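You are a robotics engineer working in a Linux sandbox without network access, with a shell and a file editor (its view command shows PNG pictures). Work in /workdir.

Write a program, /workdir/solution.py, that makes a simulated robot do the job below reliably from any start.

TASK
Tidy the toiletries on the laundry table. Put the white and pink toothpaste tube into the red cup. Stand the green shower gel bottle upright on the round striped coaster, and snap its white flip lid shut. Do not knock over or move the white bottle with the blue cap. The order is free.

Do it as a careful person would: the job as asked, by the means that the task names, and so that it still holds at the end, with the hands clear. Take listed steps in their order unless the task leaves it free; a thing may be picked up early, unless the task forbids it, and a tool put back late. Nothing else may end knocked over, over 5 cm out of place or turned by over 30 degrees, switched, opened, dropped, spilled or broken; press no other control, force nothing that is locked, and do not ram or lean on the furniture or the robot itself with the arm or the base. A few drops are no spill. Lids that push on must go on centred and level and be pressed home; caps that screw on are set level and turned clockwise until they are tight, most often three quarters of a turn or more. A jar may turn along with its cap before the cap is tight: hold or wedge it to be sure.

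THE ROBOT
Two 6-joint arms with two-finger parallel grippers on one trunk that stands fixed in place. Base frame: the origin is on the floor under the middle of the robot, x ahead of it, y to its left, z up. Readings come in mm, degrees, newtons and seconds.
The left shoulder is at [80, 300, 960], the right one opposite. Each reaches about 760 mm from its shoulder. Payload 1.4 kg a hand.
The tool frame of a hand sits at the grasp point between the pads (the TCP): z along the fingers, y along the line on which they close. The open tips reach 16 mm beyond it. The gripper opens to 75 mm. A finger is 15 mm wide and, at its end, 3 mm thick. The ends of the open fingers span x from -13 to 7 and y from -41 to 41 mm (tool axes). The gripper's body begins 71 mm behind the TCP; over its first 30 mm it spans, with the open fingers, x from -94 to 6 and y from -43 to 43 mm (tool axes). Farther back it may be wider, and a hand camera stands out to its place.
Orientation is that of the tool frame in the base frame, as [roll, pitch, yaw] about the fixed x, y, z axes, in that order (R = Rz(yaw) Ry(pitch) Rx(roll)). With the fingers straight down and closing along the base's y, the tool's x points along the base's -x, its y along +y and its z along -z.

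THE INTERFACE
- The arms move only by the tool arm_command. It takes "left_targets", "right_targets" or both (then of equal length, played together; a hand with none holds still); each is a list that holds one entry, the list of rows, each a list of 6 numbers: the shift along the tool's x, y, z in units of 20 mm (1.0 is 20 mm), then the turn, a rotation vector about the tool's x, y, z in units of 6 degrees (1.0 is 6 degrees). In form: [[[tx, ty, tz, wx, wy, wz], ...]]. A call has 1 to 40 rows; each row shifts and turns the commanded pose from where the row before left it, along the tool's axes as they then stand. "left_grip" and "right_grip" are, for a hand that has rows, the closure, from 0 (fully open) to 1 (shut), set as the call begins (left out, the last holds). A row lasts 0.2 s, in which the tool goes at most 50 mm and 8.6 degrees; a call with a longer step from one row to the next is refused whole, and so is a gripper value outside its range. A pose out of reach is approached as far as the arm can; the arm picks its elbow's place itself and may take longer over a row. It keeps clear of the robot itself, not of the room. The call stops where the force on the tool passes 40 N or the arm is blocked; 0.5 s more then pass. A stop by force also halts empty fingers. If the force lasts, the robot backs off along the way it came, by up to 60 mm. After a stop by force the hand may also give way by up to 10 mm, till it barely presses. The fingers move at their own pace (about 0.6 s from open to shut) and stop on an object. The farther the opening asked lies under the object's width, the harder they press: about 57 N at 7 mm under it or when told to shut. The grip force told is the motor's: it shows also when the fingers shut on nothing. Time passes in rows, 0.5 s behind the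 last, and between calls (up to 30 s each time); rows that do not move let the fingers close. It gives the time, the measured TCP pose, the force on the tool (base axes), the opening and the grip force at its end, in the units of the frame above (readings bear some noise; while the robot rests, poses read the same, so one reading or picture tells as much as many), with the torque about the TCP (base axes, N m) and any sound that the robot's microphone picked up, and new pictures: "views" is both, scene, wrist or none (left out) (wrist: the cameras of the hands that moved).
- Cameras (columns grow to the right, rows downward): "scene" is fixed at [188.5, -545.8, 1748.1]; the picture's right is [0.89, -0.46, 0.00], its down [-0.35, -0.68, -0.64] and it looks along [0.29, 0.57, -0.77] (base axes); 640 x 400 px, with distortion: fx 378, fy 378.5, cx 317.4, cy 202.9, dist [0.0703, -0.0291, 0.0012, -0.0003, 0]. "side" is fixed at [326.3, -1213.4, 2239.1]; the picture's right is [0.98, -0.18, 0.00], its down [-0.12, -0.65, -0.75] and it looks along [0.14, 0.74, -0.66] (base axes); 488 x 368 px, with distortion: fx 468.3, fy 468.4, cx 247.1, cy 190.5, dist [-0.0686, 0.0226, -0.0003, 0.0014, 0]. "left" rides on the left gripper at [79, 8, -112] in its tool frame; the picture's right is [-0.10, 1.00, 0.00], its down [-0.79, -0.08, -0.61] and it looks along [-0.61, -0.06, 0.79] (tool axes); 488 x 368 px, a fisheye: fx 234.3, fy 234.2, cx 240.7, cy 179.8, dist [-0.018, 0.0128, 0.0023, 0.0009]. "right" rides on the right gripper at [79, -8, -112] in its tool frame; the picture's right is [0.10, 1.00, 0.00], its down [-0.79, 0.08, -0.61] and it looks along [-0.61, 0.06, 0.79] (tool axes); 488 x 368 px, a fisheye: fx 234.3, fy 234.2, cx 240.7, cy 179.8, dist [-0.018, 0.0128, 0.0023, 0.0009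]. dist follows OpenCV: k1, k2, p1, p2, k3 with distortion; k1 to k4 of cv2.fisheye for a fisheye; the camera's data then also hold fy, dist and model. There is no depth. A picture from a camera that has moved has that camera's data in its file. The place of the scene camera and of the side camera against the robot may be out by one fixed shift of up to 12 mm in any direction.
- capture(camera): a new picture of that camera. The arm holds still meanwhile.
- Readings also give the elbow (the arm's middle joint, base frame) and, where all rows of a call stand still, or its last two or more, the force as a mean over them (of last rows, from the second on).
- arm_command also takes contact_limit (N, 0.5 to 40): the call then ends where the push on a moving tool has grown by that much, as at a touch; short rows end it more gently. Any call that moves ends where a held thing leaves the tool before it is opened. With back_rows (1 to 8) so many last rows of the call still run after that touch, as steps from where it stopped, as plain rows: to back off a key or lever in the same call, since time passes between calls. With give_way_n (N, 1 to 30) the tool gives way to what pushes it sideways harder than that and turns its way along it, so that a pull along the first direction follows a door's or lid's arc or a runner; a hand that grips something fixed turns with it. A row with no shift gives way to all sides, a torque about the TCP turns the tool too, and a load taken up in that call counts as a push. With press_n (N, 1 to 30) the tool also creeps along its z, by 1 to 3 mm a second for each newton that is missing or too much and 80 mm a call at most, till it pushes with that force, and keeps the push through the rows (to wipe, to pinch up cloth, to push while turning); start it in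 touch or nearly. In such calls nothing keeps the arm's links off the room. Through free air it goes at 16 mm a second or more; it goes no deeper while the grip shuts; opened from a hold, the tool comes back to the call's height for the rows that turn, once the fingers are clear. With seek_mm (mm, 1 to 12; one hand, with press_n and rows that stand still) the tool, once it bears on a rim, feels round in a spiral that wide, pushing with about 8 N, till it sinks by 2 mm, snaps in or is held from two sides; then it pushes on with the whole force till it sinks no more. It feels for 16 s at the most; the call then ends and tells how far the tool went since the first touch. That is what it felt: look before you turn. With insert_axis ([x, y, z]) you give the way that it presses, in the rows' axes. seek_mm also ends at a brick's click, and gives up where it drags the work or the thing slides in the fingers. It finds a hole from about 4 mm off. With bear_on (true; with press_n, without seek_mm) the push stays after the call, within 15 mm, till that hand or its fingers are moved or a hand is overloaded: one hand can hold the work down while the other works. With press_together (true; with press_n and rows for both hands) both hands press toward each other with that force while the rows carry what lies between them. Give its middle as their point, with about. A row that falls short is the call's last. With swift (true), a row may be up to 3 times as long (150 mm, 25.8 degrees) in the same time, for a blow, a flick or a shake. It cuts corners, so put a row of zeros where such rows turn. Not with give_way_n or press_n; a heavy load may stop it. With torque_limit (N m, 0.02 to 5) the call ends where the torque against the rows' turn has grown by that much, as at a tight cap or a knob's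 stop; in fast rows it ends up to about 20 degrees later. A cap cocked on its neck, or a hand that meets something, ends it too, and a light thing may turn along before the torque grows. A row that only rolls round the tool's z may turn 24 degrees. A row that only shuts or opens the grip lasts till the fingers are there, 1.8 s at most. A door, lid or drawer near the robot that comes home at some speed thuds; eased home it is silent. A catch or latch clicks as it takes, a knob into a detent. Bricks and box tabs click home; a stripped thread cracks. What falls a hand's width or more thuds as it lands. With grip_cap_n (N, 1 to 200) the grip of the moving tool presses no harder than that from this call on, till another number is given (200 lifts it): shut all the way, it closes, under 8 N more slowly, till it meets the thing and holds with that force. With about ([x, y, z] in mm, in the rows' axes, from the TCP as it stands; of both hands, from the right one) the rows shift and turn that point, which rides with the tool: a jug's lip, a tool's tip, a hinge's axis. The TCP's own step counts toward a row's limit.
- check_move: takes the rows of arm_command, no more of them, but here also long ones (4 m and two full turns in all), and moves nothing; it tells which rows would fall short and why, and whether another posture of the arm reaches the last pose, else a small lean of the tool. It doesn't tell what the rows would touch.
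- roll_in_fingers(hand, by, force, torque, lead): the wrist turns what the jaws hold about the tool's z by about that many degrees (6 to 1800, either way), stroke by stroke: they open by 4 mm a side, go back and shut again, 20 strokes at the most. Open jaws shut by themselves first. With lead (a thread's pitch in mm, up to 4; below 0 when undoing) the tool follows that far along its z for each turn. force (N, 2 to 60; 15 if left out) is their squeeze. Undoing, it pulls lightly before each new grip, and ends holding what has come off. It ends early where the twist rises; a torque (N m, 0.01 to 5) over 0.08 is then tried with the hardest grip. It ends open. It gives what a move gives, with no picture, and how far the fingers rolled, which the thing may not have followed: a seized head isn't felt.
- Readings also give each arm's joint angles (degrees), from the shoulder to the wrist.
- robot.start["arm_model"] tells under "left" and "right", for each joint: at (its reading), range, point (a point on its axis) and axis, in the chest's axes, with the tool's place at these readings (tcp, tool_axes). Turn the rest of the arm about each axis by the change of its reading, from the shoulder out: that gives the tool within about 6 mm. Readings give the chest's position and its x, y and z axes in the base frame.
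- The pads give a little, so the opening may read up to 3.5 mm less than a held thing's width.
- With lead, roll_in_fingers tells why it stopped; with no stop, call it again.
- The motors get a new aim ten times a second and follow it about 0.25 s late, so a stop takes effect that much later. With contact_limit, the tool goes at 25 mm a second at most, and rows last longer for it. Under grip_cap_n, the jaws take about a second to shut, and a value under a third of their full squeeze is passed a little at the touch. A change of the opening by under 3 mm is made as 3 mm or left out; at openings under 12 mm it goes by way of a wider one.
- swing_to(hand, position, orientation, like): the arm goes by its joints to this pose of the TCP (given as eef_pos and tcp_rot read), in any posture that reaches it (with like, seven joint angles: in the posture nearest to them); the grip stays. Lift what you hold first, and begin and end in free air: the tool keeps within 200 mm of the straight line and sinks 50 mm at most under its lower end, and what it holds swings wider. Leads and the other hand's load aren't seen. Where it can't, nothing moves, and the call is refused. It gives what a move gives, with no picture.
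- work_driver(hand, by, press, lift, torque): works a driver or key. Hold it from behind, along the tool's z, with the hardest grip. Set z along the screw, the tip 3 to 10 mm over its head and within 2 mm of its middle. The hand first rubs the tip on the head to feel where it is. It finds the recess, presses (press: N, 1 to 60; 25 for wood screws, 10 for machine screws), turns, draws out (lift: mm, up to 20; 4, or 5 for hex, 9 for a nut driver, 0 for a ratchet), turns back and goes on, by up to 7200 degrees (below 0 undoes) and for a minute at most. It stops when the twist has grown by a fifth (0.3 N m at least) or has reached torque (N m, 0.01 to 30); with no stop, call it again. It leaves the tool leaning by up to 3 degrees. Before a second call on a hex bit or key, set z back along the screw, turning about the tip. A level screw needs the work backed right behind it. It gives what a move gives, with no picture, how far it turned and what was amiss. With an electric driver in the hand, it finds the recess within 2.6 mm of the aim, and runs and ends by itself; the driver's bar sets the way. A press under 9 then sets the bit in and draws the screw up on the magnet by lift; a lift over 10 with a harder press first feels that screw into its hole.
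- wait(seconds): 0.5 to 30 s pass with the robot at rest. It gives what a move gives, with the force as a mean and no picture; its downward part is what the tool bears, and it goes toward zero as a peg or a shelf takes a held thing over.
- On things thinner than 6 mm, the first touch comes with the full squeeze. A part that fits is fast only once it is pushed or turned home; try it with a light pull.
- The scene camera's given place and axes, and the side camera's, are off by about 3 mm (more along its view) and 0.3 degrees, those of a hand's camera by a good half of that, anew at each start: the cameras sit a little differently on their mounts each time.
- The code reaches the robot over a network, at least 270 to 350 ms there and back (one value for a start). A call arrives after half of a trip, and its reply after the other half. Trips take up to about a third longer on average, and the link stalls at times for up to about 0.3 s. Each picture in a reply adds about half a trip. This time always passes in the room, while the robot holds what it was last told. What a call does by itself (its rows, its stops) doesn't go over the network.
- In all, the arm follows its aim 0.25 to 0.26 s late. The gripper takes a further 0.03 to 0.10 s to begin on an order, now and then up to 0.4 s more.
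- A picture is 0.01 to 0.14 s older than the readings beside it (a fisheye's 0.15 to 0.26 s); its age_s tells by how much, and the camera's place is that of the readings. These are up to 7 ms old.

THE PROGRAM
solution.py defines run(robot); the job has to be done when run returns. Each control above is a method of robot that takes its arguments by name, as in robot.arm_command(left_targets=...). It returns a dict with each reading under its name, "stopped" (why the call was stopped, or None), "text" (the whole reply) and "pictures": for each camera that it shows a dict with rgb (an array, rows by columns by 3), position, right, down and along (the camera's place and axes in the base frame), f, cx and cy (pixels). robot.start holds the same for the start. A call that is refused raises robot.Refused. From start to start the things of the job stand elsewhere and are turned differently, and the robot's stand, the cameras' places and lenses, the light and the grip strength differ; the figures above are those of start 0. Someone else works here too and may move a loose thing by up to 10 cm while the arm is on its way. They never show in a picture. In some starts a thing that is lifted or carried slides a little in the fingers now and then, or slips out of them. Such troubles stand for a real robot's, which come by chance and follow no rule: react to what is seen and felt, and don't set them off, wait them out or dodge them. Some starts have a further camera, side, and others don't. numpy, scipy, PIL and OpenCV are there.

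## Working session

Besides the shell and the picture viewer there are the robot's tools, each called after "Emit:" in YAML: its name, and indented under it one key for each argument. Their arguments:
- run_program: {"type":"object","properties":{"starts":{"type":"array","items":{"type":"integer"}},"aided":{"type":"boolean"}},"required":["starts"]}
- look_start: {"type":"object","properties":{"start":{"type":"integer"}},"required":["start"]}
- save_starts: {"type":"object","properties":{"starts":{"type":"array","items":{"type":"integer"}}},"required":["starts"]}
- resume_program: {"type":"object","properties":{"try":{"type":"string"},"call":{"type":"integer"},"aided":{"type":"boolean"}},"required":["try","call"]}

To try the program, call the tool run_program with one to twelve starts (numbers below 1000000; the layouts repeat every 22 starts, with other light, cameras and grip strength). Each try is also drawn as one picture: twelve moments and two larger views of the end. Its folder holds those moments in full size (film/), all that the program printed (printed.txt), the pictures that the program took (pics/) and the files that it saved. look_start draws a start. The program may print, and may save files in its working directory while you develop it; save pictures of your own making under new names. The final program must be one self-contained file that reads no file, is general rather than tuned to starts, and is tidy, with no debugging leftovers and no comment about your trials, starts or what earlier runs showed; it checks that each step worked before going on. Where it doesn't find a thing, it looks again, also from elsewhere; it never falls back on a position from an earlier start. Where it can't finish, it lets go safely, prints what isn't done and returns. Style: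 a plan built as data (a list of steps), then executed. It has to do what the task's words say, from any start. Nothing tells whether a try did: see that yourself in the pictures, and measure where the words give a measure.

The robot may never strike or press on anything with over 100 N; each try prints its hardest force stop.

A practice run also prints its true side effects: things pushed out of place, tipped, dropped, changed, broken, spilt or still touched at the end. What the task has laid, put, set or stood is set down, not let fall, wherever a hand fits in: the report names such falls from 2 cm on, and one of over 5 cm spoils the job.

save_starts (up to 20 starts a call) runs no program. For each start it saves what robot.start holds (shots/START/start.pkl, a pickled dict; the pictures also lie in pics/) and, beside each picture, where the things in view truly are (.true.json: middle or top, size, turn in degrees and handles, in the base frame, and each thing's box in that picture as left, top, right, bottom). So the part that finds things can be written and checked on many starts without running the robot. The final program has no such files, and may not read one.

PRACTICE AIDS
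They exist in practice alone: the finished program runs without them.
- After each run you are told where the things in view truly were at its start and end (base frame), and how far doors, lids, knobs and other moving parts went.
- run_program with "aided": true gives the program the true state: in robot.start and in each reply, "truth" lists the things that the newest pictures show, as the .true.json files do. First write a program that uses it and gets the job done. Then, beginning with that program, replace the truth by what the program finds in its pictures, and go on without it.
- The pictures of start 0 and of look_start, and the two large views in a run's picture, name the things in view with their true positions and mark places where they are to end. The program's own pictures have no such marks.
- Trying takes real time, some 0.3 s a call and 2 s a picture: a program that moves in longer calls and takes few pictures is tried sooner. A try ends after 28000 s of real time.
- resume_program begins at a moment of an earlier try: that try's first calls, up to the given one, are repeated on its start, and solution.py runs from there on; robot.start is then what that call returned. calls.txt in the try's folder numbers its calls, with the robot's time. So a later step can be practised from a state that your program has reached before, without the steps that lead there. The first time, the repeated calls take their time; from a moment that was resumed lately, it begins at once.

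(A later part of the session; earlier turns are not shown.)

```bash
    x = unrolled * np.cos(roll) + np.cross(z, unrolled) * np.sin(roll)
    axes = np.stack([x, np.cross(z, x), z], -1)
    return (np.stack(points, -2), np.stack([UP + 0 * z, across, across, across, -unrolled, z], -2),
            pose(points[-1] + axes @ WRIST_TO_TCP, axes))


def links(points):
    """Middles of balls along the upper arm and the forearm."""
    part = np.linspace(0, 1, 6)[:, None]
    return np.concatenate([points[..., i, None, :] * (1 - part) + points[..., i + 1, None, :] * part
                           for i in (1, 2)], -2)


class Arm:
    """One arm. Its poses are true ones: the readings with the estimated errors taken out."""

    def __init__(self, robot, side):
        self.robot, self.side, self.base = robot, side, BASES[side]
        self.offsets = np.zeros(6)              # true joint angles less their readings
        self.rest = np.zeros(6)                 # what the offsets left unexplained at the last look
        self.held, self.grip = None, None       # the thing in the hand and its pose in the tool
        self.take(robot.start)
        self.mount = inverse(self.reading) @ View(robot.start["pictures"][side], None).told
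        self.aim = self.reading                 # where the rows sent so far have left the command
        self.sag = 15 * UP                      # how far the command lies from where the tool rests

    def take(self, reply):
        self.reading = pose(reply[self.side + "_eef_pos"], turn("xyz", reply[self.side + "_tcp_rot"]))
        self.opening = reply[self.side + "_opening"]
        self.force = np.array(reply[self.side + "_wrist_force"])

    def model(self):
        return skeleton(self.side, joint_angles(self.side, self.reading)[0] + self.offsets)

    @property
    def pose(self):
        return nudged(self.model()[2], self.rest)

    def as_read(self, T):
        """What the readings will say when the tool truly has this pose."""
        angles = joint_angles(self.side, nudged(T, -self.rest))[0]
        return skeleton(self.side, angles - self.offsets)[2]

    def leeway(self, T):
        """For poses of the tool: the least room left in reach (mm) and in the joints (degrees)."""
        angles, reach = joint_angles(self.side, T)
        angles = angles - self.offsets
        room = np.minimum(angles - JOINT_RANGES[0], JOINT_RANGES[1] - angles) / RAD
        return np.minimum(reach, room.min(-1))

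    def balls(self, T, opening):
        """Middles and radii of balls that cover fingers, hand and arm, for poses of the tool."""
        finger = FINGER_BALLS + [0, opening / 2, 0, 0]
        hand = np.concatenate([finger, finger * [1, -1, 1, 1], HAND_BALLS])
        points, axes, _ = skeleton(self.side, joint_angles(self.side, T)[0])
        motor = points[..., 4:5, :] + 68 * axes[..., 4:5, :]
        middles = np.concatenate([hand[:, :3] @ np.swapaxes(T[..., :3, :3], -1, -2) + T[..., None, :3, 3],
                                  motor, links(points)], -2)
        return middles, np.r_[hand[:, 3], np.full(middles.shape[-2] - len(hand), LINK_RADIUS)]

    def send(self, way, stride=25.0, swing=7.0, still=0, opening=None, **options):
        """Sends the tool through these poses in one go; gives the last reply."""
        rows, last = [], self.pose
        for goal in way:
            for T in between(last, goal, stride, swing):
                rows += self.rows_to(shifted(self.as_read(T), self.sag))
            last = goal
        rows += [[0.0] * 6] * still
        if opening is not None:
            options[self.side + "_grip"] = float(np.clip(1 - opening / FULLY_OPEN, 0, 1))
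        for first in range(0, len(rows), 40):
            reply = self.robot.arm_command(**{self.side + "_targets": [rows[first:first + 40]]}, **options)
            self.take(reply)
            if reply["stopped"]:
                break
        return reply

    def rows_to(self, aim):
        rows = []
        for T in between(self.aim, aim, 45, 8):
            step = inverse(self.aim) @ T
            twist = Rotation.from_matrix(step[:3, :3]).as_rotvec(degrees=True)
            rows.append(np.r_[step[:3, 3] / 20, twist / 6].tolist())
            self.aim = T
        return rows


E
cat > src/5_world.py <<'E'
# ---------------------------------------------------------------- what is where

STANDS = spread(40, 40, 0.5, 0.3, 0.3, 40)      # how freely a thing that rests is first fitted
LOOSE = spread(25, 25, 6, 10, 10, 25)           # the same for one that lies or leans
HELD = spread(6, 6, 8, 5, 5, 8)
WANDER = spread(1, 1, 0, 0, 0, 1.5)             # doubt added to a resting thing at each look
ARM_REST = spread(2, 2, 2, 0.45, 0.45, 0.45)    # error of a hand that joint offsets don't explain
SEARCH_GRID = np.stack(np.meshgrid(np.arange(280, 1020, 6.0), np.arange(-640, 560, 6.0), [0.0]), -1)[:, :, 0]


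class FixedCamera:
    def __init__(self, name, picture):
        self.name, self.pose = name, View(picture, None).told


class World:
    """A Kalman filter over the poses of the things and fixed cameras and the arms' joint offsets."""

    def __init__(self, robot):
        self.robot = robot
        self.arms = {side: Arm(robot, side) for side in BASES}
        self.things = {name: Thing(name) for name in KINDS}
        self.cameras = [FixedCamera(name, picture) for name, picture in robot.start["pictures"].items()
                        if name not in BASES]
        nodes = [*self.cameras, *self.arms.values(), *self.things.values()]
        self.slot = {node: np.arange(6) + 6 * i for i, node in enumerate(nodes)}
        self.doubt = np.eye(6 * len(nodes))
        for camera in self.cameras:
            self.forget(camera, spread(3.5, 3.5, 3.5, 0.35, 0.35, 0.35))
        for one, other in itertools.product(self.cameras, repeat=2):
            self.doubt[self.slot[one][:3], self.slot[other][:3]] += 6.0 ** 2
        for arm in self.arms.values():
            self.forget(arm, (np.array([2, 3, 3, 3.5, 3, 3.5]) * RAD) ** 2)
        self.views = {}

    def forget(self, node, variances):
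        k = self.slot[node]
        self.doubt[k, :] = self.doubt[:, k] = 0
        self.doubt[k, k] = variances

    @property
    def known(self):
        return [thing for thing in self.things.values() if thing.pose is not None]

    def holder(self, thing):
        return next((arm for arm in self.arms.values() if arm.held is thing), None)

    def look(self, *arms, pictures=None):
        """Takes in new pictures from the fixed cameras and from the hands of these arms."""
        sources = {**{camera.name: camera for camera in self.cameras}, **{arm.side: arm for arm in arms}}
        pictures = dict(pictures or {})
        for name in sources:
            if name not in pictures:
                reply = self.robot.capture(camera=name)
                pictures[name] = reply["pictures"][name]
                for arm in self.arms.values():
                    arm.take(reply)
        hiding = np.concatenate([links(arm.model()[0]) for arm in self.arms.values()])
        self.views = {}
        for name, source in sources.items():
            view = self.views[source] = View(pictures[name], hiding)
            view.pose = source.pose @ source.mount if source in arms else source.pose

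        for thing in self.known:
            arm = self.holder(thing)
            if arm:
                thing.pose = arm.pose @ arm.grip
                self.forget(thing, HELD)
            else:
                self.doubt[self.slot[thing], self.slot[thing]] += WANDER
        for arm in arms:
            if self.doubt[self.slot[arm][5], self.slot[arm][5]] > (2 * RAD) ** 2:
                self.align(arm)
        for thing in self.things.values():
            self.track(thing)
        self.fuse((8, 6, 4, 3, 3))
        for thing in self.known:
            thing.seen = self.verdict(thing) > 0
            arm = self.holder(thing)
            if arm:
                arm.grip = inverse(arm.pose) @ thing.pose
        if self.things["bottle"].seen:
            self.read_lid(self.things["bottle"])

    def match(self, thing, only=None):
        return sum(view.match(thing, self.known, only) for view in self.views.values())

    def merit(self, thing):
        """How much more speaks for the thing's pose than against it, in pixels of outline."""
        good, shown = self.match(thing)
        return good - 0.25 * shown

    def verdict(self, thing):
        """1 if the pictures bear out the thing's pose, -1 if they deny it, 0 if they don't show it."""
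        good, shown = self.match(thing)
        right, area = sum(view.colour_match(thing, self.known) for view in self.views.values())
        if shown < 25:
            return 0
        return 1 if good > 0.3 * shown and right >= 0.45 * area - 5 else -1

    def fit(self, thing, start, freedom, reaches):
        """Fits the thing alone, from this pose; gives its merit there."""
        thing.pose = start
        for reach in reaches:
            H, g = np.diag(1 / freedom), -difference(thing.pose, start) / freedom
            for view in self.views.values():
                more_H, more_g = edge_equations(view, thing, self.known, reach)
                H, g = H + more_H[:6, :6], g + more_g[:6]
            thing.pose = nudged(thing.pose, np.linalg.solve(H, g))
        return self.merit(thing)

    def track(self, thing):
        """Checks that the thing is where it was; if not, searches the table for it."""
        if thing.pose is not None and (self.holder(thing) or self.verdict(thing) >= 0):
            return
        before, tried = thing.pose, []
        if before is not None:
            tried.append((self.merit(thing) + 10, before, None))
        for start, freedom in self.guesses(thing):
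            tried.append((self.fit(thing, start, freedom, (12, 8, 5, 4, 3)), thing.pose, freedom))
        thing.pose = before
        if tried:
            _, thing.pose, freedom = max(tried, key=lambda t: t[0])
            if freedom is not None and self.verdict(thing) > 0:
                self.forget(thing, freedom)
                return
        thing.pose = before

    def guesses(self, thing):
        """Poses at which the thing's colours best agree with the pictures."""
        others = [other for other in self.known if other is not thing]
        colours = {view: {c: cv2.blur(view.colours[c], (3, 3)) for c in view.colours}
                   for view in self.views.values()}
        peaks = []
        for n, group in enumerate(thing.postures()):
            if n and thing.pose is None and any(value > 0.75 for value, *_ in peaks):
                break
            score = np.zeros(SEARCH_GRID.shape[:2], np.float32)
            for view in colours:
                score = np.maximum(score, 0.7 * score + 0.3 * (here := sum(
                    weight * view.read(colours[view][colour], view.pixels(SEARCH_GRID + apply(group[0], spot)))
                    for *spot, colour, weight in thing.kind["clues"])))
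                score = np.maximum(score, here)
            for _ in range(1 if n else 4):
                at = np.unravel_index(score.argmax(), score.shape)
                peaks.append((score[at] + (0 if n else 0.15), SEARCH_GRID[at], group, LOOSE if n else STANDS))
                score[np.linalg.norm(SEARCH_GRID - SEARCH_GRID[at], axis=-1) < 45] = 0
        peaks.sort(key=lambda peak: -peak[0])
        for value, place, group, freedom in peaks[:5]:
            if value > max(0.3, 0.5 * peaks[0][0]):
                yield from ((shifted(T, place), freedom) for T in group)

    def align(self, arm):
        """Roughly finds the joint offsets of an arm whose camera may still be degrees off."""
        view, freedom, tried = self.views[arm], spread(8, 8, 8, 4, 4, 4), []
        told = view.pose
        for x, y in ((0, 0), (4, 0), (-4, 0), (0, 4), (0, -4)):
            view.pose = told @ pose(axes=turn("xy", [x, y]))
            for reach in (24, 20, 14, 10, 6, 4, 3):
                H, g = np.diag(1 / freedom), -difference(view.pose, told) / freedom
                for thing in self.known:
                    more_H, more_g = edge_equations(view, thing, self.known, reach)
                    H, g = H + more_H[6:, 6:], g + more_g[6:]
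                view.pose = nudged(view.pose, np.linalg.solve(H, g))
            tried.append((sum(view.match(thing, self.known)[0] for thing in self.known), view.pose))
        view.pose = max(tried, key=lambda t: t[0])[1]

    def fuse(self, reaches):
        """Fits all poses and offsets to the views together, and keeps what that has taught."""
        size = len(self.doubt)
        arms = [source for source in self.views if isinstance(source, Arm)]
        slot = {**self.slot, **{view: self.slot[source] for source, view in self.views.items()},
                **{self.views[arm]: size + 6 * i + np.arange(6) for i, arm in enumerate(arms)}}
        prior, moved = np.linalg.inv(self.doubt), np.zeros(size)
        for reach in reaches:
            H, g = np.zeros((size + 6 * len(arms),) * 2), np.zeros(size + 6 * len(arms))
            H[:size, :size], g[:size] = prior, -prior @ moved
            for view, thing in itertools.product(self.views.values(), self.known):
                k = np.r_[slot[thing], slot[view]]
                more_H, more_g = edge_equations(view, thing, self.known, reach)
                H[np.ix_(k, k)] += more_H
                g[k] += more_g
            for arm in arms:
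                view, (points, axes, tool) = self.views[arm], arm.model()
                k = np.r_[slot[arm], slot[view]]
                slope = np.c_[np.r_[np.cross(axes, view.eye - points).T, axes.T], -np.eye(6)]
                H[np.ix_(k, k)] += slope.T @ (slope / ARM_REST[:, None])
                g[k] += slope.T @ (difference(view.pose, tool @ arm.mount) / ARM_REST)
            step = np.linalg.solve(H, g)
            moved += step[:size]
            for node in [*self.cameras, *self.known, *self.views.values()]:
                node.pose = nudged(node.pose, step[slot[node]])
            for arm in self.arms.values():
                arm.offsets = arm.offsets + step[slot[arm]]
        self.doubt = np.linalg.inv(H)[:size, :size]
        for arm in arms:
            arm.rest = difference(self.views[arm].pose @ inverse(arm.mount), arm.model()[2])

    def read_lid(self, bottle):
        """Finds on which side the lid is hinged and how far it is open."""
        first, tried = bottle.pose, []
        for flip, angle in itertools.product((0, 180), range(0, 125, 5)):
            bottle.pose, bottle.lid = first @ pose(axes=turn("z", flip)), angle
            good, shown = self.match(bottle, SHAPES["lid"])
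            tried.append((good - 0.2 * shown, bottle.pose, angle, flip))
        self.lid_scores = np.array([t[0] for t in tried]).reshape(2, -1)
        _, bottle.pose, bottle.lid, _ = max(tried, key=lambda t: t[0])


E
cat > dev/t1.py <<'E'
import sys,time; sys.path[:0]=['/workdir']
from cam import *
import glob as G
for f in sorted(G.glob('/workdir/src/[1-5]*.py')): exec(compile(open(f).read(),f,'exec'))
NAMES={'bottle':'shower gel bottle','tube':'toothpaste tube','cup':'glazed cup','coaster':'beaded coaster','cleaner':'cream cleaner'}
class R0:
    def __init__(s,d): s.start=d
if __name__=='__main__':
  for s in range(int(sys.argv[1]),int(sys.argv[2])):
    d=load(s); T=truth(s)
    if len(sys.argv)>3: d['pictures'].pop('side')
    w=World(R0(d)); t0=time.process_time(); w.look(pictures=d['pictures']); o='%2d %.1fs'%(s,time.process_time()-t0)
    for n,t in w.things.items():
        if t.pose is None: o+=' | %s LOST'%n; continue
        e=t.place[:2]-T[NAMES[n]]['centre'][:2]; g,sh=w.match(t)
        o+=' | %s %3.0f %3.0f %.2f%s'%(n[:3],*e,g/max(sh,1),'' if t.seen else '?')
        if n in('bottle','tube'): o+=' y%4.0f%s'%((bearing(t.pose[:3,0])-T[NAMES[n]]['yaw']+180)%360-180,' LYING' if t.lean>10 else '')
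    print(o,'lid',w.things['bottle'].lid)
E
export OPENBLAS_NUM_THREADS=1; (python3 dev/t1.py 0 20 x > /tmp/a.txt 2>&1 &  python3 dev/t1.py 20 40 x > /tmp/b.txt 2>&1; wait); cat /tmp/a.txt /tmp/b.txt
```

```text
 0 0.8s | cup   5   3 0.67 | cle   9   3 0.97 | bot   3   2 0.56 y 178 | coa   6   5 0.72 | tub   2   1 0.59 y  -0 lid 5
 1 0.8s | cup   8  14 0.46 | cle  11  17 0.95 | bot   6  11 0.47 y  -4 | coa -191   1 0.37 | tub   9  12 0.63 y   1 lid 0
 2 1.0s | cup -11   5 0.55 | cle -12   4 0.92 | bot -11   4 0.65 y  -0 | coa -11   5 0.68 | tub  -9   4 0.61 y   0 lid 70
 3 0.9s | cup   5   0 0.45 | cle   5  -0 0.97 | bot   5  -1 0.58 y  -1 | coa   5   0 0.72 | tub   6  -1 0.50 y   0 lid 70
 4 0.5s | cup   3   6 0.54 | cle   2   7 0.87 | bot   2   6 0.57 y  -2 | coa  22 -789 0.53 | tub   4   5 0.47 y  -1 lid 70
 5 0.9s | cup  -1  -0 0.45 | cle  -1   1 0.96 | bot  -3  -2 0.65 y   0 | coa  -2   0 0.70 | tub  -2  -2 0.60 y   0 lid 70
 6 1.1s | cup   9  14 0.52 | cle  13  22 0.93 | bot   6  17 0.70 y   0 | coa -266 -338 0.46 | tub   8  13 0.59 y   1 lid 75
 7 0.8s | cup   1   1 0.47 | cle   1  -0 0.92 | bot   1   0 0.40 y   1 | coa   1   2 0.92 | tub   1   1 0.37 y  -1 lid 70
 8 0.9s | cup   5   4 0.60 | cle   5   4 0.97 | bot   5   5 0.60 y  -3 | coa -240 254 0.46 | tub   6   5 0.44 y  -1 lid 70
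 9 0.8s | cup   1   8 0.47 | cle   2   7 0.94 | bot   2   8 0.60 y  -3 | coa   2   9 0.92 | tub   1   8 0.50 y   1 lid 70
10 0.8s | cup   7   9 0.46 | cle   8  11 0.96 | bot   3   9 0.57 y   1 | coa -323 325 0.30? | tube LOST lid 65
11 0.9s | cup  -8   7 0.56 | cle  -8   9 0.96 | bot -10   8 0.39 y   3 | coaster LOST | tub  -9   8 0.53 y   1 lid 75
12 1.0s | cup  -5  -7 0.56 | cle  -5  -7 0.94 | bot  -5  -7 0.62 y   3 | coa  -5  -6 0.68 | tub  -3  -6 0.49 y  -2 lid 70
13 0.8s | cup   6   4 0.50 | cle   6   3 0.93 | bot   7   5 0.55 y   1 | coa -112 281 0.40 | tub   5   5 0.40 y 179 lid 70
14 0.9s | cup  -3  11 0.64 | cle  -3  12 0.96 | bot  -5  10 0.67 y   1 | coa  -4  12 0.71 | tub  -2   9 0.57 y  -1 lid 70
15 1.0s | cup  -6   2 0.47 | cle  -7   3 0.91 | bot  -9  -1 0.54 y   6 | coa  -9   2 0.83 | tub  -6  -0 0.50 y  -0 lid 70
16 0.9s | cup  -1  14 0.61 | cle   2  14 0.95 | bottle LOST | coa -73 -327 0.49 | tub   1  11 0.44 y  -2 lid None
17 0.9s | cup  -5   4 0.50 | cle  -5   5 0.90 | bot  -6   5 0.45 y   4 | coa  -6   5 0.93 | tub  -5   3 0.54 y  -0 lid 85
18 0.9s | cup  -8   9 0.46 | cle  -8   9 0.97 | bot -10   8 0.36 y  -1 | coa  -8  10 0.70 | tub  -7   8 0.50 y   1 lid 75
19 1.1s | cup  16   8 0.55 | cle  19  11 0.95 | bot  15  11 0.63 y   0 | coa -168 -373 0.49 | tub  14   7 0.49 y   1 lid 80
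20 0.9s | cup  -3 -10 0.58 | cle  -3 -13 0.98 | bot  -3 -10 0.35 y  -3 | coa  -2  -8 0.59 | tub  -4  -8 0.64 y  -0 lid 0
21 0.9s | cup   1   1 0.52 | cle  -0  -0 0.98 | bot   1   1 0.68 y  -0 | coa -94 -421 0.48 | tub   1   1 0.63 y   0 lid 75
22 0.9s | cup   1  -0 0.70 | cle   3   0 0.98 | bot  -0  -2 0.60 y  -2 | coa -85 -533 0.69 | tub   1  -2 0.61 y  -0 lid 70
23 0.9s | cup  -3   2 0.59 | cle  -2   2 0.97 | bot  -3   0 0.46 y  -5 | coaster LOST | tub  -3   2 0.65 y   0 lid 70
24 0.7s | cup  -6  15 0.48 | cle  -6  14 0.93 | bot  -7  13 0.55 y  -1 | coa  -7  15 0.80 | tube LOST lid 70
25 0.9s | cup   9   3 0.43 | cle   8   4 0.97 | bot   6   2 0.68 y   1 | coa  34 242 0.66 | tub  11   3 0.48 y   0 lid 80
26 0.8s | cup  -4   8 0.43 | cle  -5  10 0.97 | bot  -5   7 0.53 y   3 | coa -266 225 0.47 | tub  -2   8 0.45 y   1 lid 70
27 0.9s | cup  -2  -5 0.40 | cle  -1  -6 0.96 | bot  -3  -6 0.60 y   0 | coa  -2  -5 0.68 | tub  -3  -6 0.51 y  -0 lid 65
28 0.8s | cup   6  10 0.61 | cle  12  15 0.96 | bot   5  13 0.69 y   0 | coa -266 -318 0.56 | tub   5   9 0.43 y   0 lid 75
29 0.9s | cup   2  -6 0.56 | cle   1  -6 0.94 | bot  -1  -9 0.40 y  -4 | coa -117 -389 0.55 | tube LOST lid 70
30 0.9s | cup   3   4 0.69 | cle   3   5 0.97 | bot   2   5 0.64 y  -2 | coa -219 -400 0.60 | tub   2   3 0.46 y   0 lid 70
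31 0.9s | cup  -0  12 0.62 | cle   5  20 0.94 | bot  -3  17 0.63 y  -3 | coa -194 -293 0.42 | tub  -2  11 0.52 y   0 lid 75
32 0.9s | cup   3   3 0.50 | cle   3   2 0.97 | bot   1   1 0.55 y   0 | coa -239 413 0.48 | tub   4   1 0.41 y   0 lid 75
33 0.9s | cup  -4  10 0.55 | cle  -3  10 0.95 | bot  -4   9 0.49 y  -7 | coa  -3  11 0.78 | tub  -3  10 0.69 y   0 lid 75
34 0.9s | cup -12  -3 0.50 | cle -78 -251 0.32 | bot -12  -4 0.64 y   2 | coa -13  -4 0.52 | tub -11  -2 0.58 y   0 lid 70
35 0.8s | cup   0  -7 0.49 | cleaner LOST | bot   0  -8 0.71 y   1 | coa -214 -458 0.41 | tub  -0  -6 0.49 y  -0 lid 70
36 0.7s | cup   3  -1 0.51 | cle   4  -2 0.91 | bottle LOST | coa   4   1 0.63 | tub   1  -1 0.46 y  -2 lid None
37 0.8s | cup  -1   3 0.47 | cle   1   3 0.96 | bot  -2   3 0.43 y  -4 | coa  -1   6 0.81 | tub  -3   2 0.43 y   2 lid 70
38 0.8s | cup  17  -1 0.52 | cle  20  -0 0.97 | bot  15  -0 0.38 y  -3 | coa -210 191 0.32 | tub  16  -2 0.47 y  -2 lid 55
39 0.8s | cup  -8   7 0.51 | cle  -9   9 0.96 | bot  -9   7 0.58 y  -0 | coa  -9   9 0.66 | tub  -7   8 0.56 y   1 lid 70
```

```bash
cd /workdir; ls; ls src dev runs; wc -l src/*.py
```

```text
cam.py
dev
pics
runs
shots
solution.py
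src
start0
tab.py
viz
dev:
c1.pkl
c1.py
c2.py
c3.py
dv.py
e1.py
e2.py
kin.py
spec.pkl
t1.py
vis.py

runs:
003_start0
004_start1
004_start17
004_start7

src:
1_base.py
2_things.py
3_view.py
4_arm.py
5_world.py
   99 src/1_base.py
  174 src/2_things.py
  148 src/3_view.py
  142 src/4_arm.py
  209 src/5_world.py
  772 total
```

```bash
cd /workdir; cat src/1_base.py src/2_things.py
```

```text
"""Tidy the toiletries: shut the gel bottle's lid, stand it on the coaster, put the tube in the cup.

The things are found by fitting their known shapes to the edges in all pictures at once; the
same fit tells how far the cameras and the arms' joints are off. Units: mm, degrees, newtons.
A pose is a 4 x 4 matrix in the base frame.
"""
import itertools

import cv2
import numpy as np
from scipy.spatial.transform import Rotation

TABLE = 900.0                                   # height of the table top
UP = np.array([0.0, 0.0, 1.0])
RAD = np.pi / 180


class Trouble(Exception):
    """An attempt at a step didn't work; the step may be tried anew."""


# ---------------------------------------------------------------- geometry

def unit(v):
    return v / (np.linalg.norm(v, axis=-1, keepdims=True) + 1e-12)


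def ramp(v, zero, one):
    return np.clip((v - zero) / (one - zero), 0, 1)


def turn(axes, degrees):
    return Rotation.from_euler(axes, degrees, degrees=True).as_matrix()


def pose(place=(0, 0, 0), axes=np.eye(3)):
    """A pose, or a stack of them."""
    place, axes = np.asarray(place, float), np.asarray(axes, float)
    T = np.zeros(np.broadcast_shapes(place.shape[:-1], axes.shape[:-2]) + (4, 4))
    T[..., :3, :3], T[..., :3, 3], T[..., 3, 3] = axes, place, 1
    return T


def inverse(T):
    back = np.swapaxes(T[..., :3, :3], -1, -2)
    return pose(-(back @ T[..., :3, 3:])[..., 0], back)


def apply(T, points):
    return np.asarray(points, float) @ T[:3, :3].T + T[:3, 3]


def shifted(T, by):
    return pose(T[..., :3, 3] + by, T[..., :3, :3])


def nudged(T, step):
    """T shifted by step[:3] and turned about its own origin by step[3:] (radians)."""
    return pose(T[:3, 3] + step[:3], Rotation.from_rotvec(step[3:]).as_matrix() @ T[:3, :3])


def difference(T, origin):
    """The step that nudges origin into T."""
    return np.r_[T[:3, 3] - origin[:3, 3],
                 Rotation.from_matrix(T[:3, :3] @ origin[:3, :3].T).as_rotvec()]


def apart(T, other):
    """Distance and angle between two poses."""
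    step = difference(T, other)
    return np.linalg.norm(step[:3]), np.linalg.norm(step[3:]) / RAD


def between(start, end, stride, swing):
    """Evenly spaced poses after start, up to and with end."""
    step, (far, angle) = difference(end, start), apart(end, start)
    count = int(max(far / stride, angle / swing)) + 1
    part = np.arange(1, count + 1)[:, None] / count
    return pose(start[:3, 3] + part * step[:3],
                Rotation.from_rotvec(part * step[3:]).as_matrix() @ start[:3, :3])


def pointing(heading, dip):
    """Tool axes: fingers toward the heading, dipped below level, closing sideways."""
    a, d = np.broadcast_arrays(np.radians(heading), np.radians(dip))
    z = np.stack([np.cos(a) * np.cos(d), np.sin(a) * np.cos(d), -np.sin(d)], -1)
    y = np.stack([-np.sin(a), np.cos(a), 0 * a], -1)
    return np.stack([np.cross(y, z), y, z], -1)


def bearing(v):
    return np.degrees(np.arctan2(v[..., 1], v[..., 0]))


def spread(*sigmas):
    """Variances from three lengths and three angles."""
    return (np.array(sigmas, float) * [1, 1, 1, RAD, RAD, RAD]) ** 2


# ---------------------------------------------------------------- the things

WHITE, GREEN, RED, PINK, BLUE, DARK, TEAL, MOTLEY = range(8)


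class Shape:
    """A body lofted through rings (height, half width, half depth), with painted patches.

    A patch is (colour, from height, to height, from angle, to angle). MOTLEY faces show no
    edge that can be relied on.
    """

    def __init__(self, rings, colour, patches=(), power=2.0):
        self.rings, self.power = np.array(rings, float), power
        self.low, self.high, self.radius = rings[0][0], rings[-1][0], self.rings[:, 1:].max()
        marks = np.unique(np.r_[self.rings[:, 0], [z for p in patches for z in p[1:3]]])
        levels = [np.linspace(a, b, int((b - a) / 5) + 1, endpoint=False)
                  for a, b in zip(marks, marks[1:])]
        levels = np.concatenate([[self.low], *levels, [self.high, self.high]])
        angles = np.unique(np.r_[np.arange(0, 360, 7.5), [a % 360 for p in patches for a in p[3:]]])
        wide, deep = self.half(levels)
        wide[[0, -1]] = deep[[0, -1]] = 0
        c, s = np.cos(angles * RAD), np.sin(angles * RAD)
        r = (abs(c) ** power + abs(s) ** power) ** (-1 / power)
        here = np.stack([np.outer(wide, r * c), np.outer(deep, r * s), np.outer(levels, 1 + 0 * r)], -1)
        onward = np.roll(here, -1, 1)

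        area = np.cross(onward[1:] - here[:-1], here[1:] - onward[:-1]).reshape(-1, 3) / 2
        self.area, self.normal = np.linalg.norm(area, axis=1), unit(area)
        self.centre = ((here[1:] + here[:-1] + onward[1:] + onward[:-1]) / 4).reshape(-1, 3)
        self.colour = np.full(len(area), colour)
        around = np.tile(angles + np.diff(np.r_[angles, 360]) / 2, len(levels) - 1)
        for paint, z0, z1, a0, a1 in patches:
            within = (z0 <= self.centre[:, 2]) & (self.centre[:, 2] <= z1)
            self.colour[within & ((around - a0) % 360 < a1 - a0)] = paint

        faces = np.arange(len(area)).reshape(len(levels) - 1, -1)
        self.sides = (np.r_[faces[1:-1].ravel(), faces[:-1].ravel()],
                      np.r_[np.roll(faces, 1, 1)[1:-1].ravel(), faces[1:].ravel()])
        tails = np.concatenate([here[1:-2], here[1:-1]]).reshape(-1, 3)
        heads = np.concatenate([here[2:-1], onward[1:-1]]).reshape(-1, 3)
        self.middle, self.edge = (tails + heads) / 2, heads - tails

    def half(self, z):
        return (np.interp(z, self.rings[:, 0], self.rings[:, 1]),
                np.interp(z, self.rings[:, 0], self.rings[:, 2]))

    def outline(self, eye):
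        """The edges that show from the eye: points, outward normals, inner colours, lengths."""
        ray = unit(eye - self.middle)
        n1, n2 = (self.normal[side] for side in self.sides)
        c1, c2 = (self.colour[side] for side in self.sides)
        d1, d2 = (n1 * ray).sum(1), (n2 * ray).sum(1)
        rim = (d1 > 0) != (d2 > 0)
        border = (np.minimum(d1, d2) > 0.3) & (c1 != c2) & (np.maximum(c1, c2) != MOTLEY)
        first = np.where(rim, d1 > 0, c1 != WHITE)
        colour = np.where(first, c1, c2)
        k = np.flatnonzero((rim | border) & (colour != MOTLEY))
        across = np.cross(self.edge[k], ray[k])
        onward = self.centre[self.sides[1][k]] - self.centre[self.sides[0][k]]
        sign = np.sign((across * onward).sum(1)) * np.where(first[k], 1, -1)
        out = np.where(rim[k, None], abs(d2[k, None]) * n1[k] + abs(d1[k, None]) * n2[k],
                       across * sign[:, None])
        return self.middle[k], unit(out), colour[k], np.linalg.norm(across, axis=1)

    def hides(self, eye, points):
        """Which of the points lie behind or in this body, seen from the eye."""
        ray = eye - points + 1e-6
        flat = (ray[:, :2] ** 2).sum(1)
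        nearest, half = -(points[:, :2] * ray[:, :2]).sum(1) / flat, self.radius / np.sqrt(flat)
        ends = np.sort((np.array([[self.low], [self.high]]) - points[:, 2]) / ray[:, 2], axis=0)
        enter = np.maximum(np.maximum(nearest - half, ends[0]), 0)
        leave = np.minimum(np.minimum(nearest + half, ends[1]), 1)
        hidden = leave > enter
        along = np.linspace(enter[hidden], leave[hidden], 15, axis=1)
        p = points[hidden, None] + along[..., None] * ray[hidden, None]
        wide, deep = self.half(p[..., 2])
        hidden[hidden] = ((abs(p[..., 0]) / (wide + 0.5)) ** self.power
                          + (abs(p[..., 1]) / np.maximum(deep + 0.5, 3)) ** self.power < 1).any(1)
        return hidden

    def distance(self, points):
        x, y, z = np.moveaxis(points, -1, 0)
        wide, deep = self.half(z)
        side = np.hypot(np.maximum(abs(x) - wide + deep, 0), y) - deep
        end = np.maximum(self.low - z, z - self.high)
        return np.where((side > 0) & (end > 0), np.hypot(side, end), np.maximum(side, end))


SHAPES = {
    "gel": Shape([(0, 29.5, 17.5), (4, 33, 19.8), (21, 33.2, 21), (35, 33.4, 21.3), (50, 32.2, 20.7),
                  (65, 29.8, 19.2), (80, 31.2, 20.2), (95, 33.2, 20.5), (110, 33.5, 20.3),
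                  (122, 32.6, 19.8), (131, 28.3, 17.2), (140, 23.7, 16.4), (148, 19.2, 16.4),
                  (155, 15.8, 15.6), (163, 14.4, 14)],
                 GREEN, [(WHITE, 21, 95, 35, 145), (WHITE, 21, 95, 215, 325)], power=2.6),
    "collar": Shape([(161, 19.3, 19.3), (174.8, 19.3, 19.3)], WHITE),
    "lid": Shape([(175, 19, 19), (184.4, 19, 19)], WHITE),
    "tube": Shape([(0, 17.2, 17.2), (22, 17, 17), (38, 17.8, 17.8), (55, 18.6, 17.5), (70, 19.7, 16),
                   (85, 21.6, 13.3), (100, 23.3, 9.9), (120, 25.6, 4.5), (140, 27.4, 1.2),
                   (165, 27.9, 0.9)],
                  WHITE, [(PINK, 22, 38, 0, 360), (PINK, 160.7, 165, 0, 360),
                          (PINK, 38, 63, 196, 344), (MOTLEY, 63, 82, 196, 344),
                          (PINK, 38, 63, 78, 101), (MOTLEY, 63, 82, 78, 101)]),
    "cup": Shape([(0, 29, 29), (12, 32.8, 32.8), (25, 38.2, 38.2), (40, 39.4, 39.4),
                  (60, 39.8, 39.8), (89.5, 42.3, 42.3)], RED),
    "coaster": Shape([(0, 57.2, 57.2), (8, 57.2, 57.2)], DARK),
    "cleaner": Shape([(0, 38, 38), (150, 38, 38), (180, 20, 20), (193, 17, 17)], MOTLEY),
    "cap": Shape([(191.7, 19.4, 19.4), (213.6, 19.4, 19.4)], BLUE),
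}
HINGE = np.array([0, 19.5, 177.0])              # of the flip lid; its axis is the bottle's x


def circle(radius, height, colour, weight, count=8):
    return [(radius * np.cos(a), radius * np.sin(a), height, colour, weight / count)
            for a in np.arange(count) * 2 * np.pi / count]


# For each thing: its parts; clues (x, y, z, colour, weight) for finding it in a picture; the
# turns to try when it stands; and, if it can fall over, the height and slope of its lying axis.
KINDS = {
    "cup": dict(parts=["cup"], turns=[0],
                clues=circle(22, 25, RED, 0.5, 4) + circle(30, 75, RED, 0.5, 4)
                + circle(75, 45, RED, -1)),
    "cleaner": dict(parts=["cleaner", "cap"], turns=[0],
                    clues=circle(8, 203, BLUE, 0.8, 4) + circle(50, 203, BLUE, -0.8, 4)
                    + [(0, 0, 150, WHITE, 0.2)]),
    "bottle": dict(parts=["gel", "collar", "lid"], turns=range(0, 180, 45), lying=(21, 0),
                   clues=[(0, 0, z, GREEN, 0.25) for z in (2, 110, 128, 145)]
                   + [(0, 0, z, GREEN, -0.5) for z in (-45, 200)]),
    "coaster": dict(parts=["coaster"], turns=[0],
                    clues=circle(55, 6, DARK, 0.8, 12) + circle(32, 8, WHITE, -0.6)
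                    + circle(32, 8, RED, -0.3) + circle(74, 0, WHITE, 0.6, 12)),
    "tube": dict(parts=["tube"], turns=range(0, 360, 45), lying=(18, 6),
                 clues=circle(10, 30, PINK, 0.8, 4) + [(0, 0, 163, PINK, 0.3)]
                 + [(0, 0, z, WHITE, 0.1) for z in (105, 135)]
                 + [(0, 0, z, PINK, -0.3) for z in (-25, 110)]),
}


class Thing:
    def __init__(self, name):
        self.name, self.kind = name, KINDS[name]
        self.pose = None                        # of the middle of its foot, z along its axis
        self.lid = None                         # the lid's angle, once it has been seen
        self.seen = False                       # whether the last look found it

    @property
    def place(self):
        return self.pose[:3, 3]

    @property
    def lean(self):
        return np.degrees(np.arccos(np.clip(self.pose[2, 2], -1, 1)))

    def parts(self):
        for part in self.kind["parts"]:
            if part != "lid":
                yield SHAPES[part], self.pose
            elif self.lid is not None:
                yield SHAPES[part], self.pose @ pose(HINGE, turn("x", -self.lid)) @ pose(-HINGE)

    def distance(self, points):
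        return np.min([shape.distance(apply(inverse(T), points)) for shape, T in self.parts()], 0)

    def postures(self):
        """The ways in which it can rest on the table, at x = y = 0, in groups that look alike."""
        yield [pose(TABLE * UP, turn("z", yaw)) for yaw in self.kind["turns"]]
        if "lying" in self.kind:
            height, slope = self.kind["lying"]
            for yaw in range(0, 360, 20):
                yield [pose((TABLE + height) * UP, turn("zxz", [roll, 90 + slope, yaw]))
                       for roll in (0, 180)]
```

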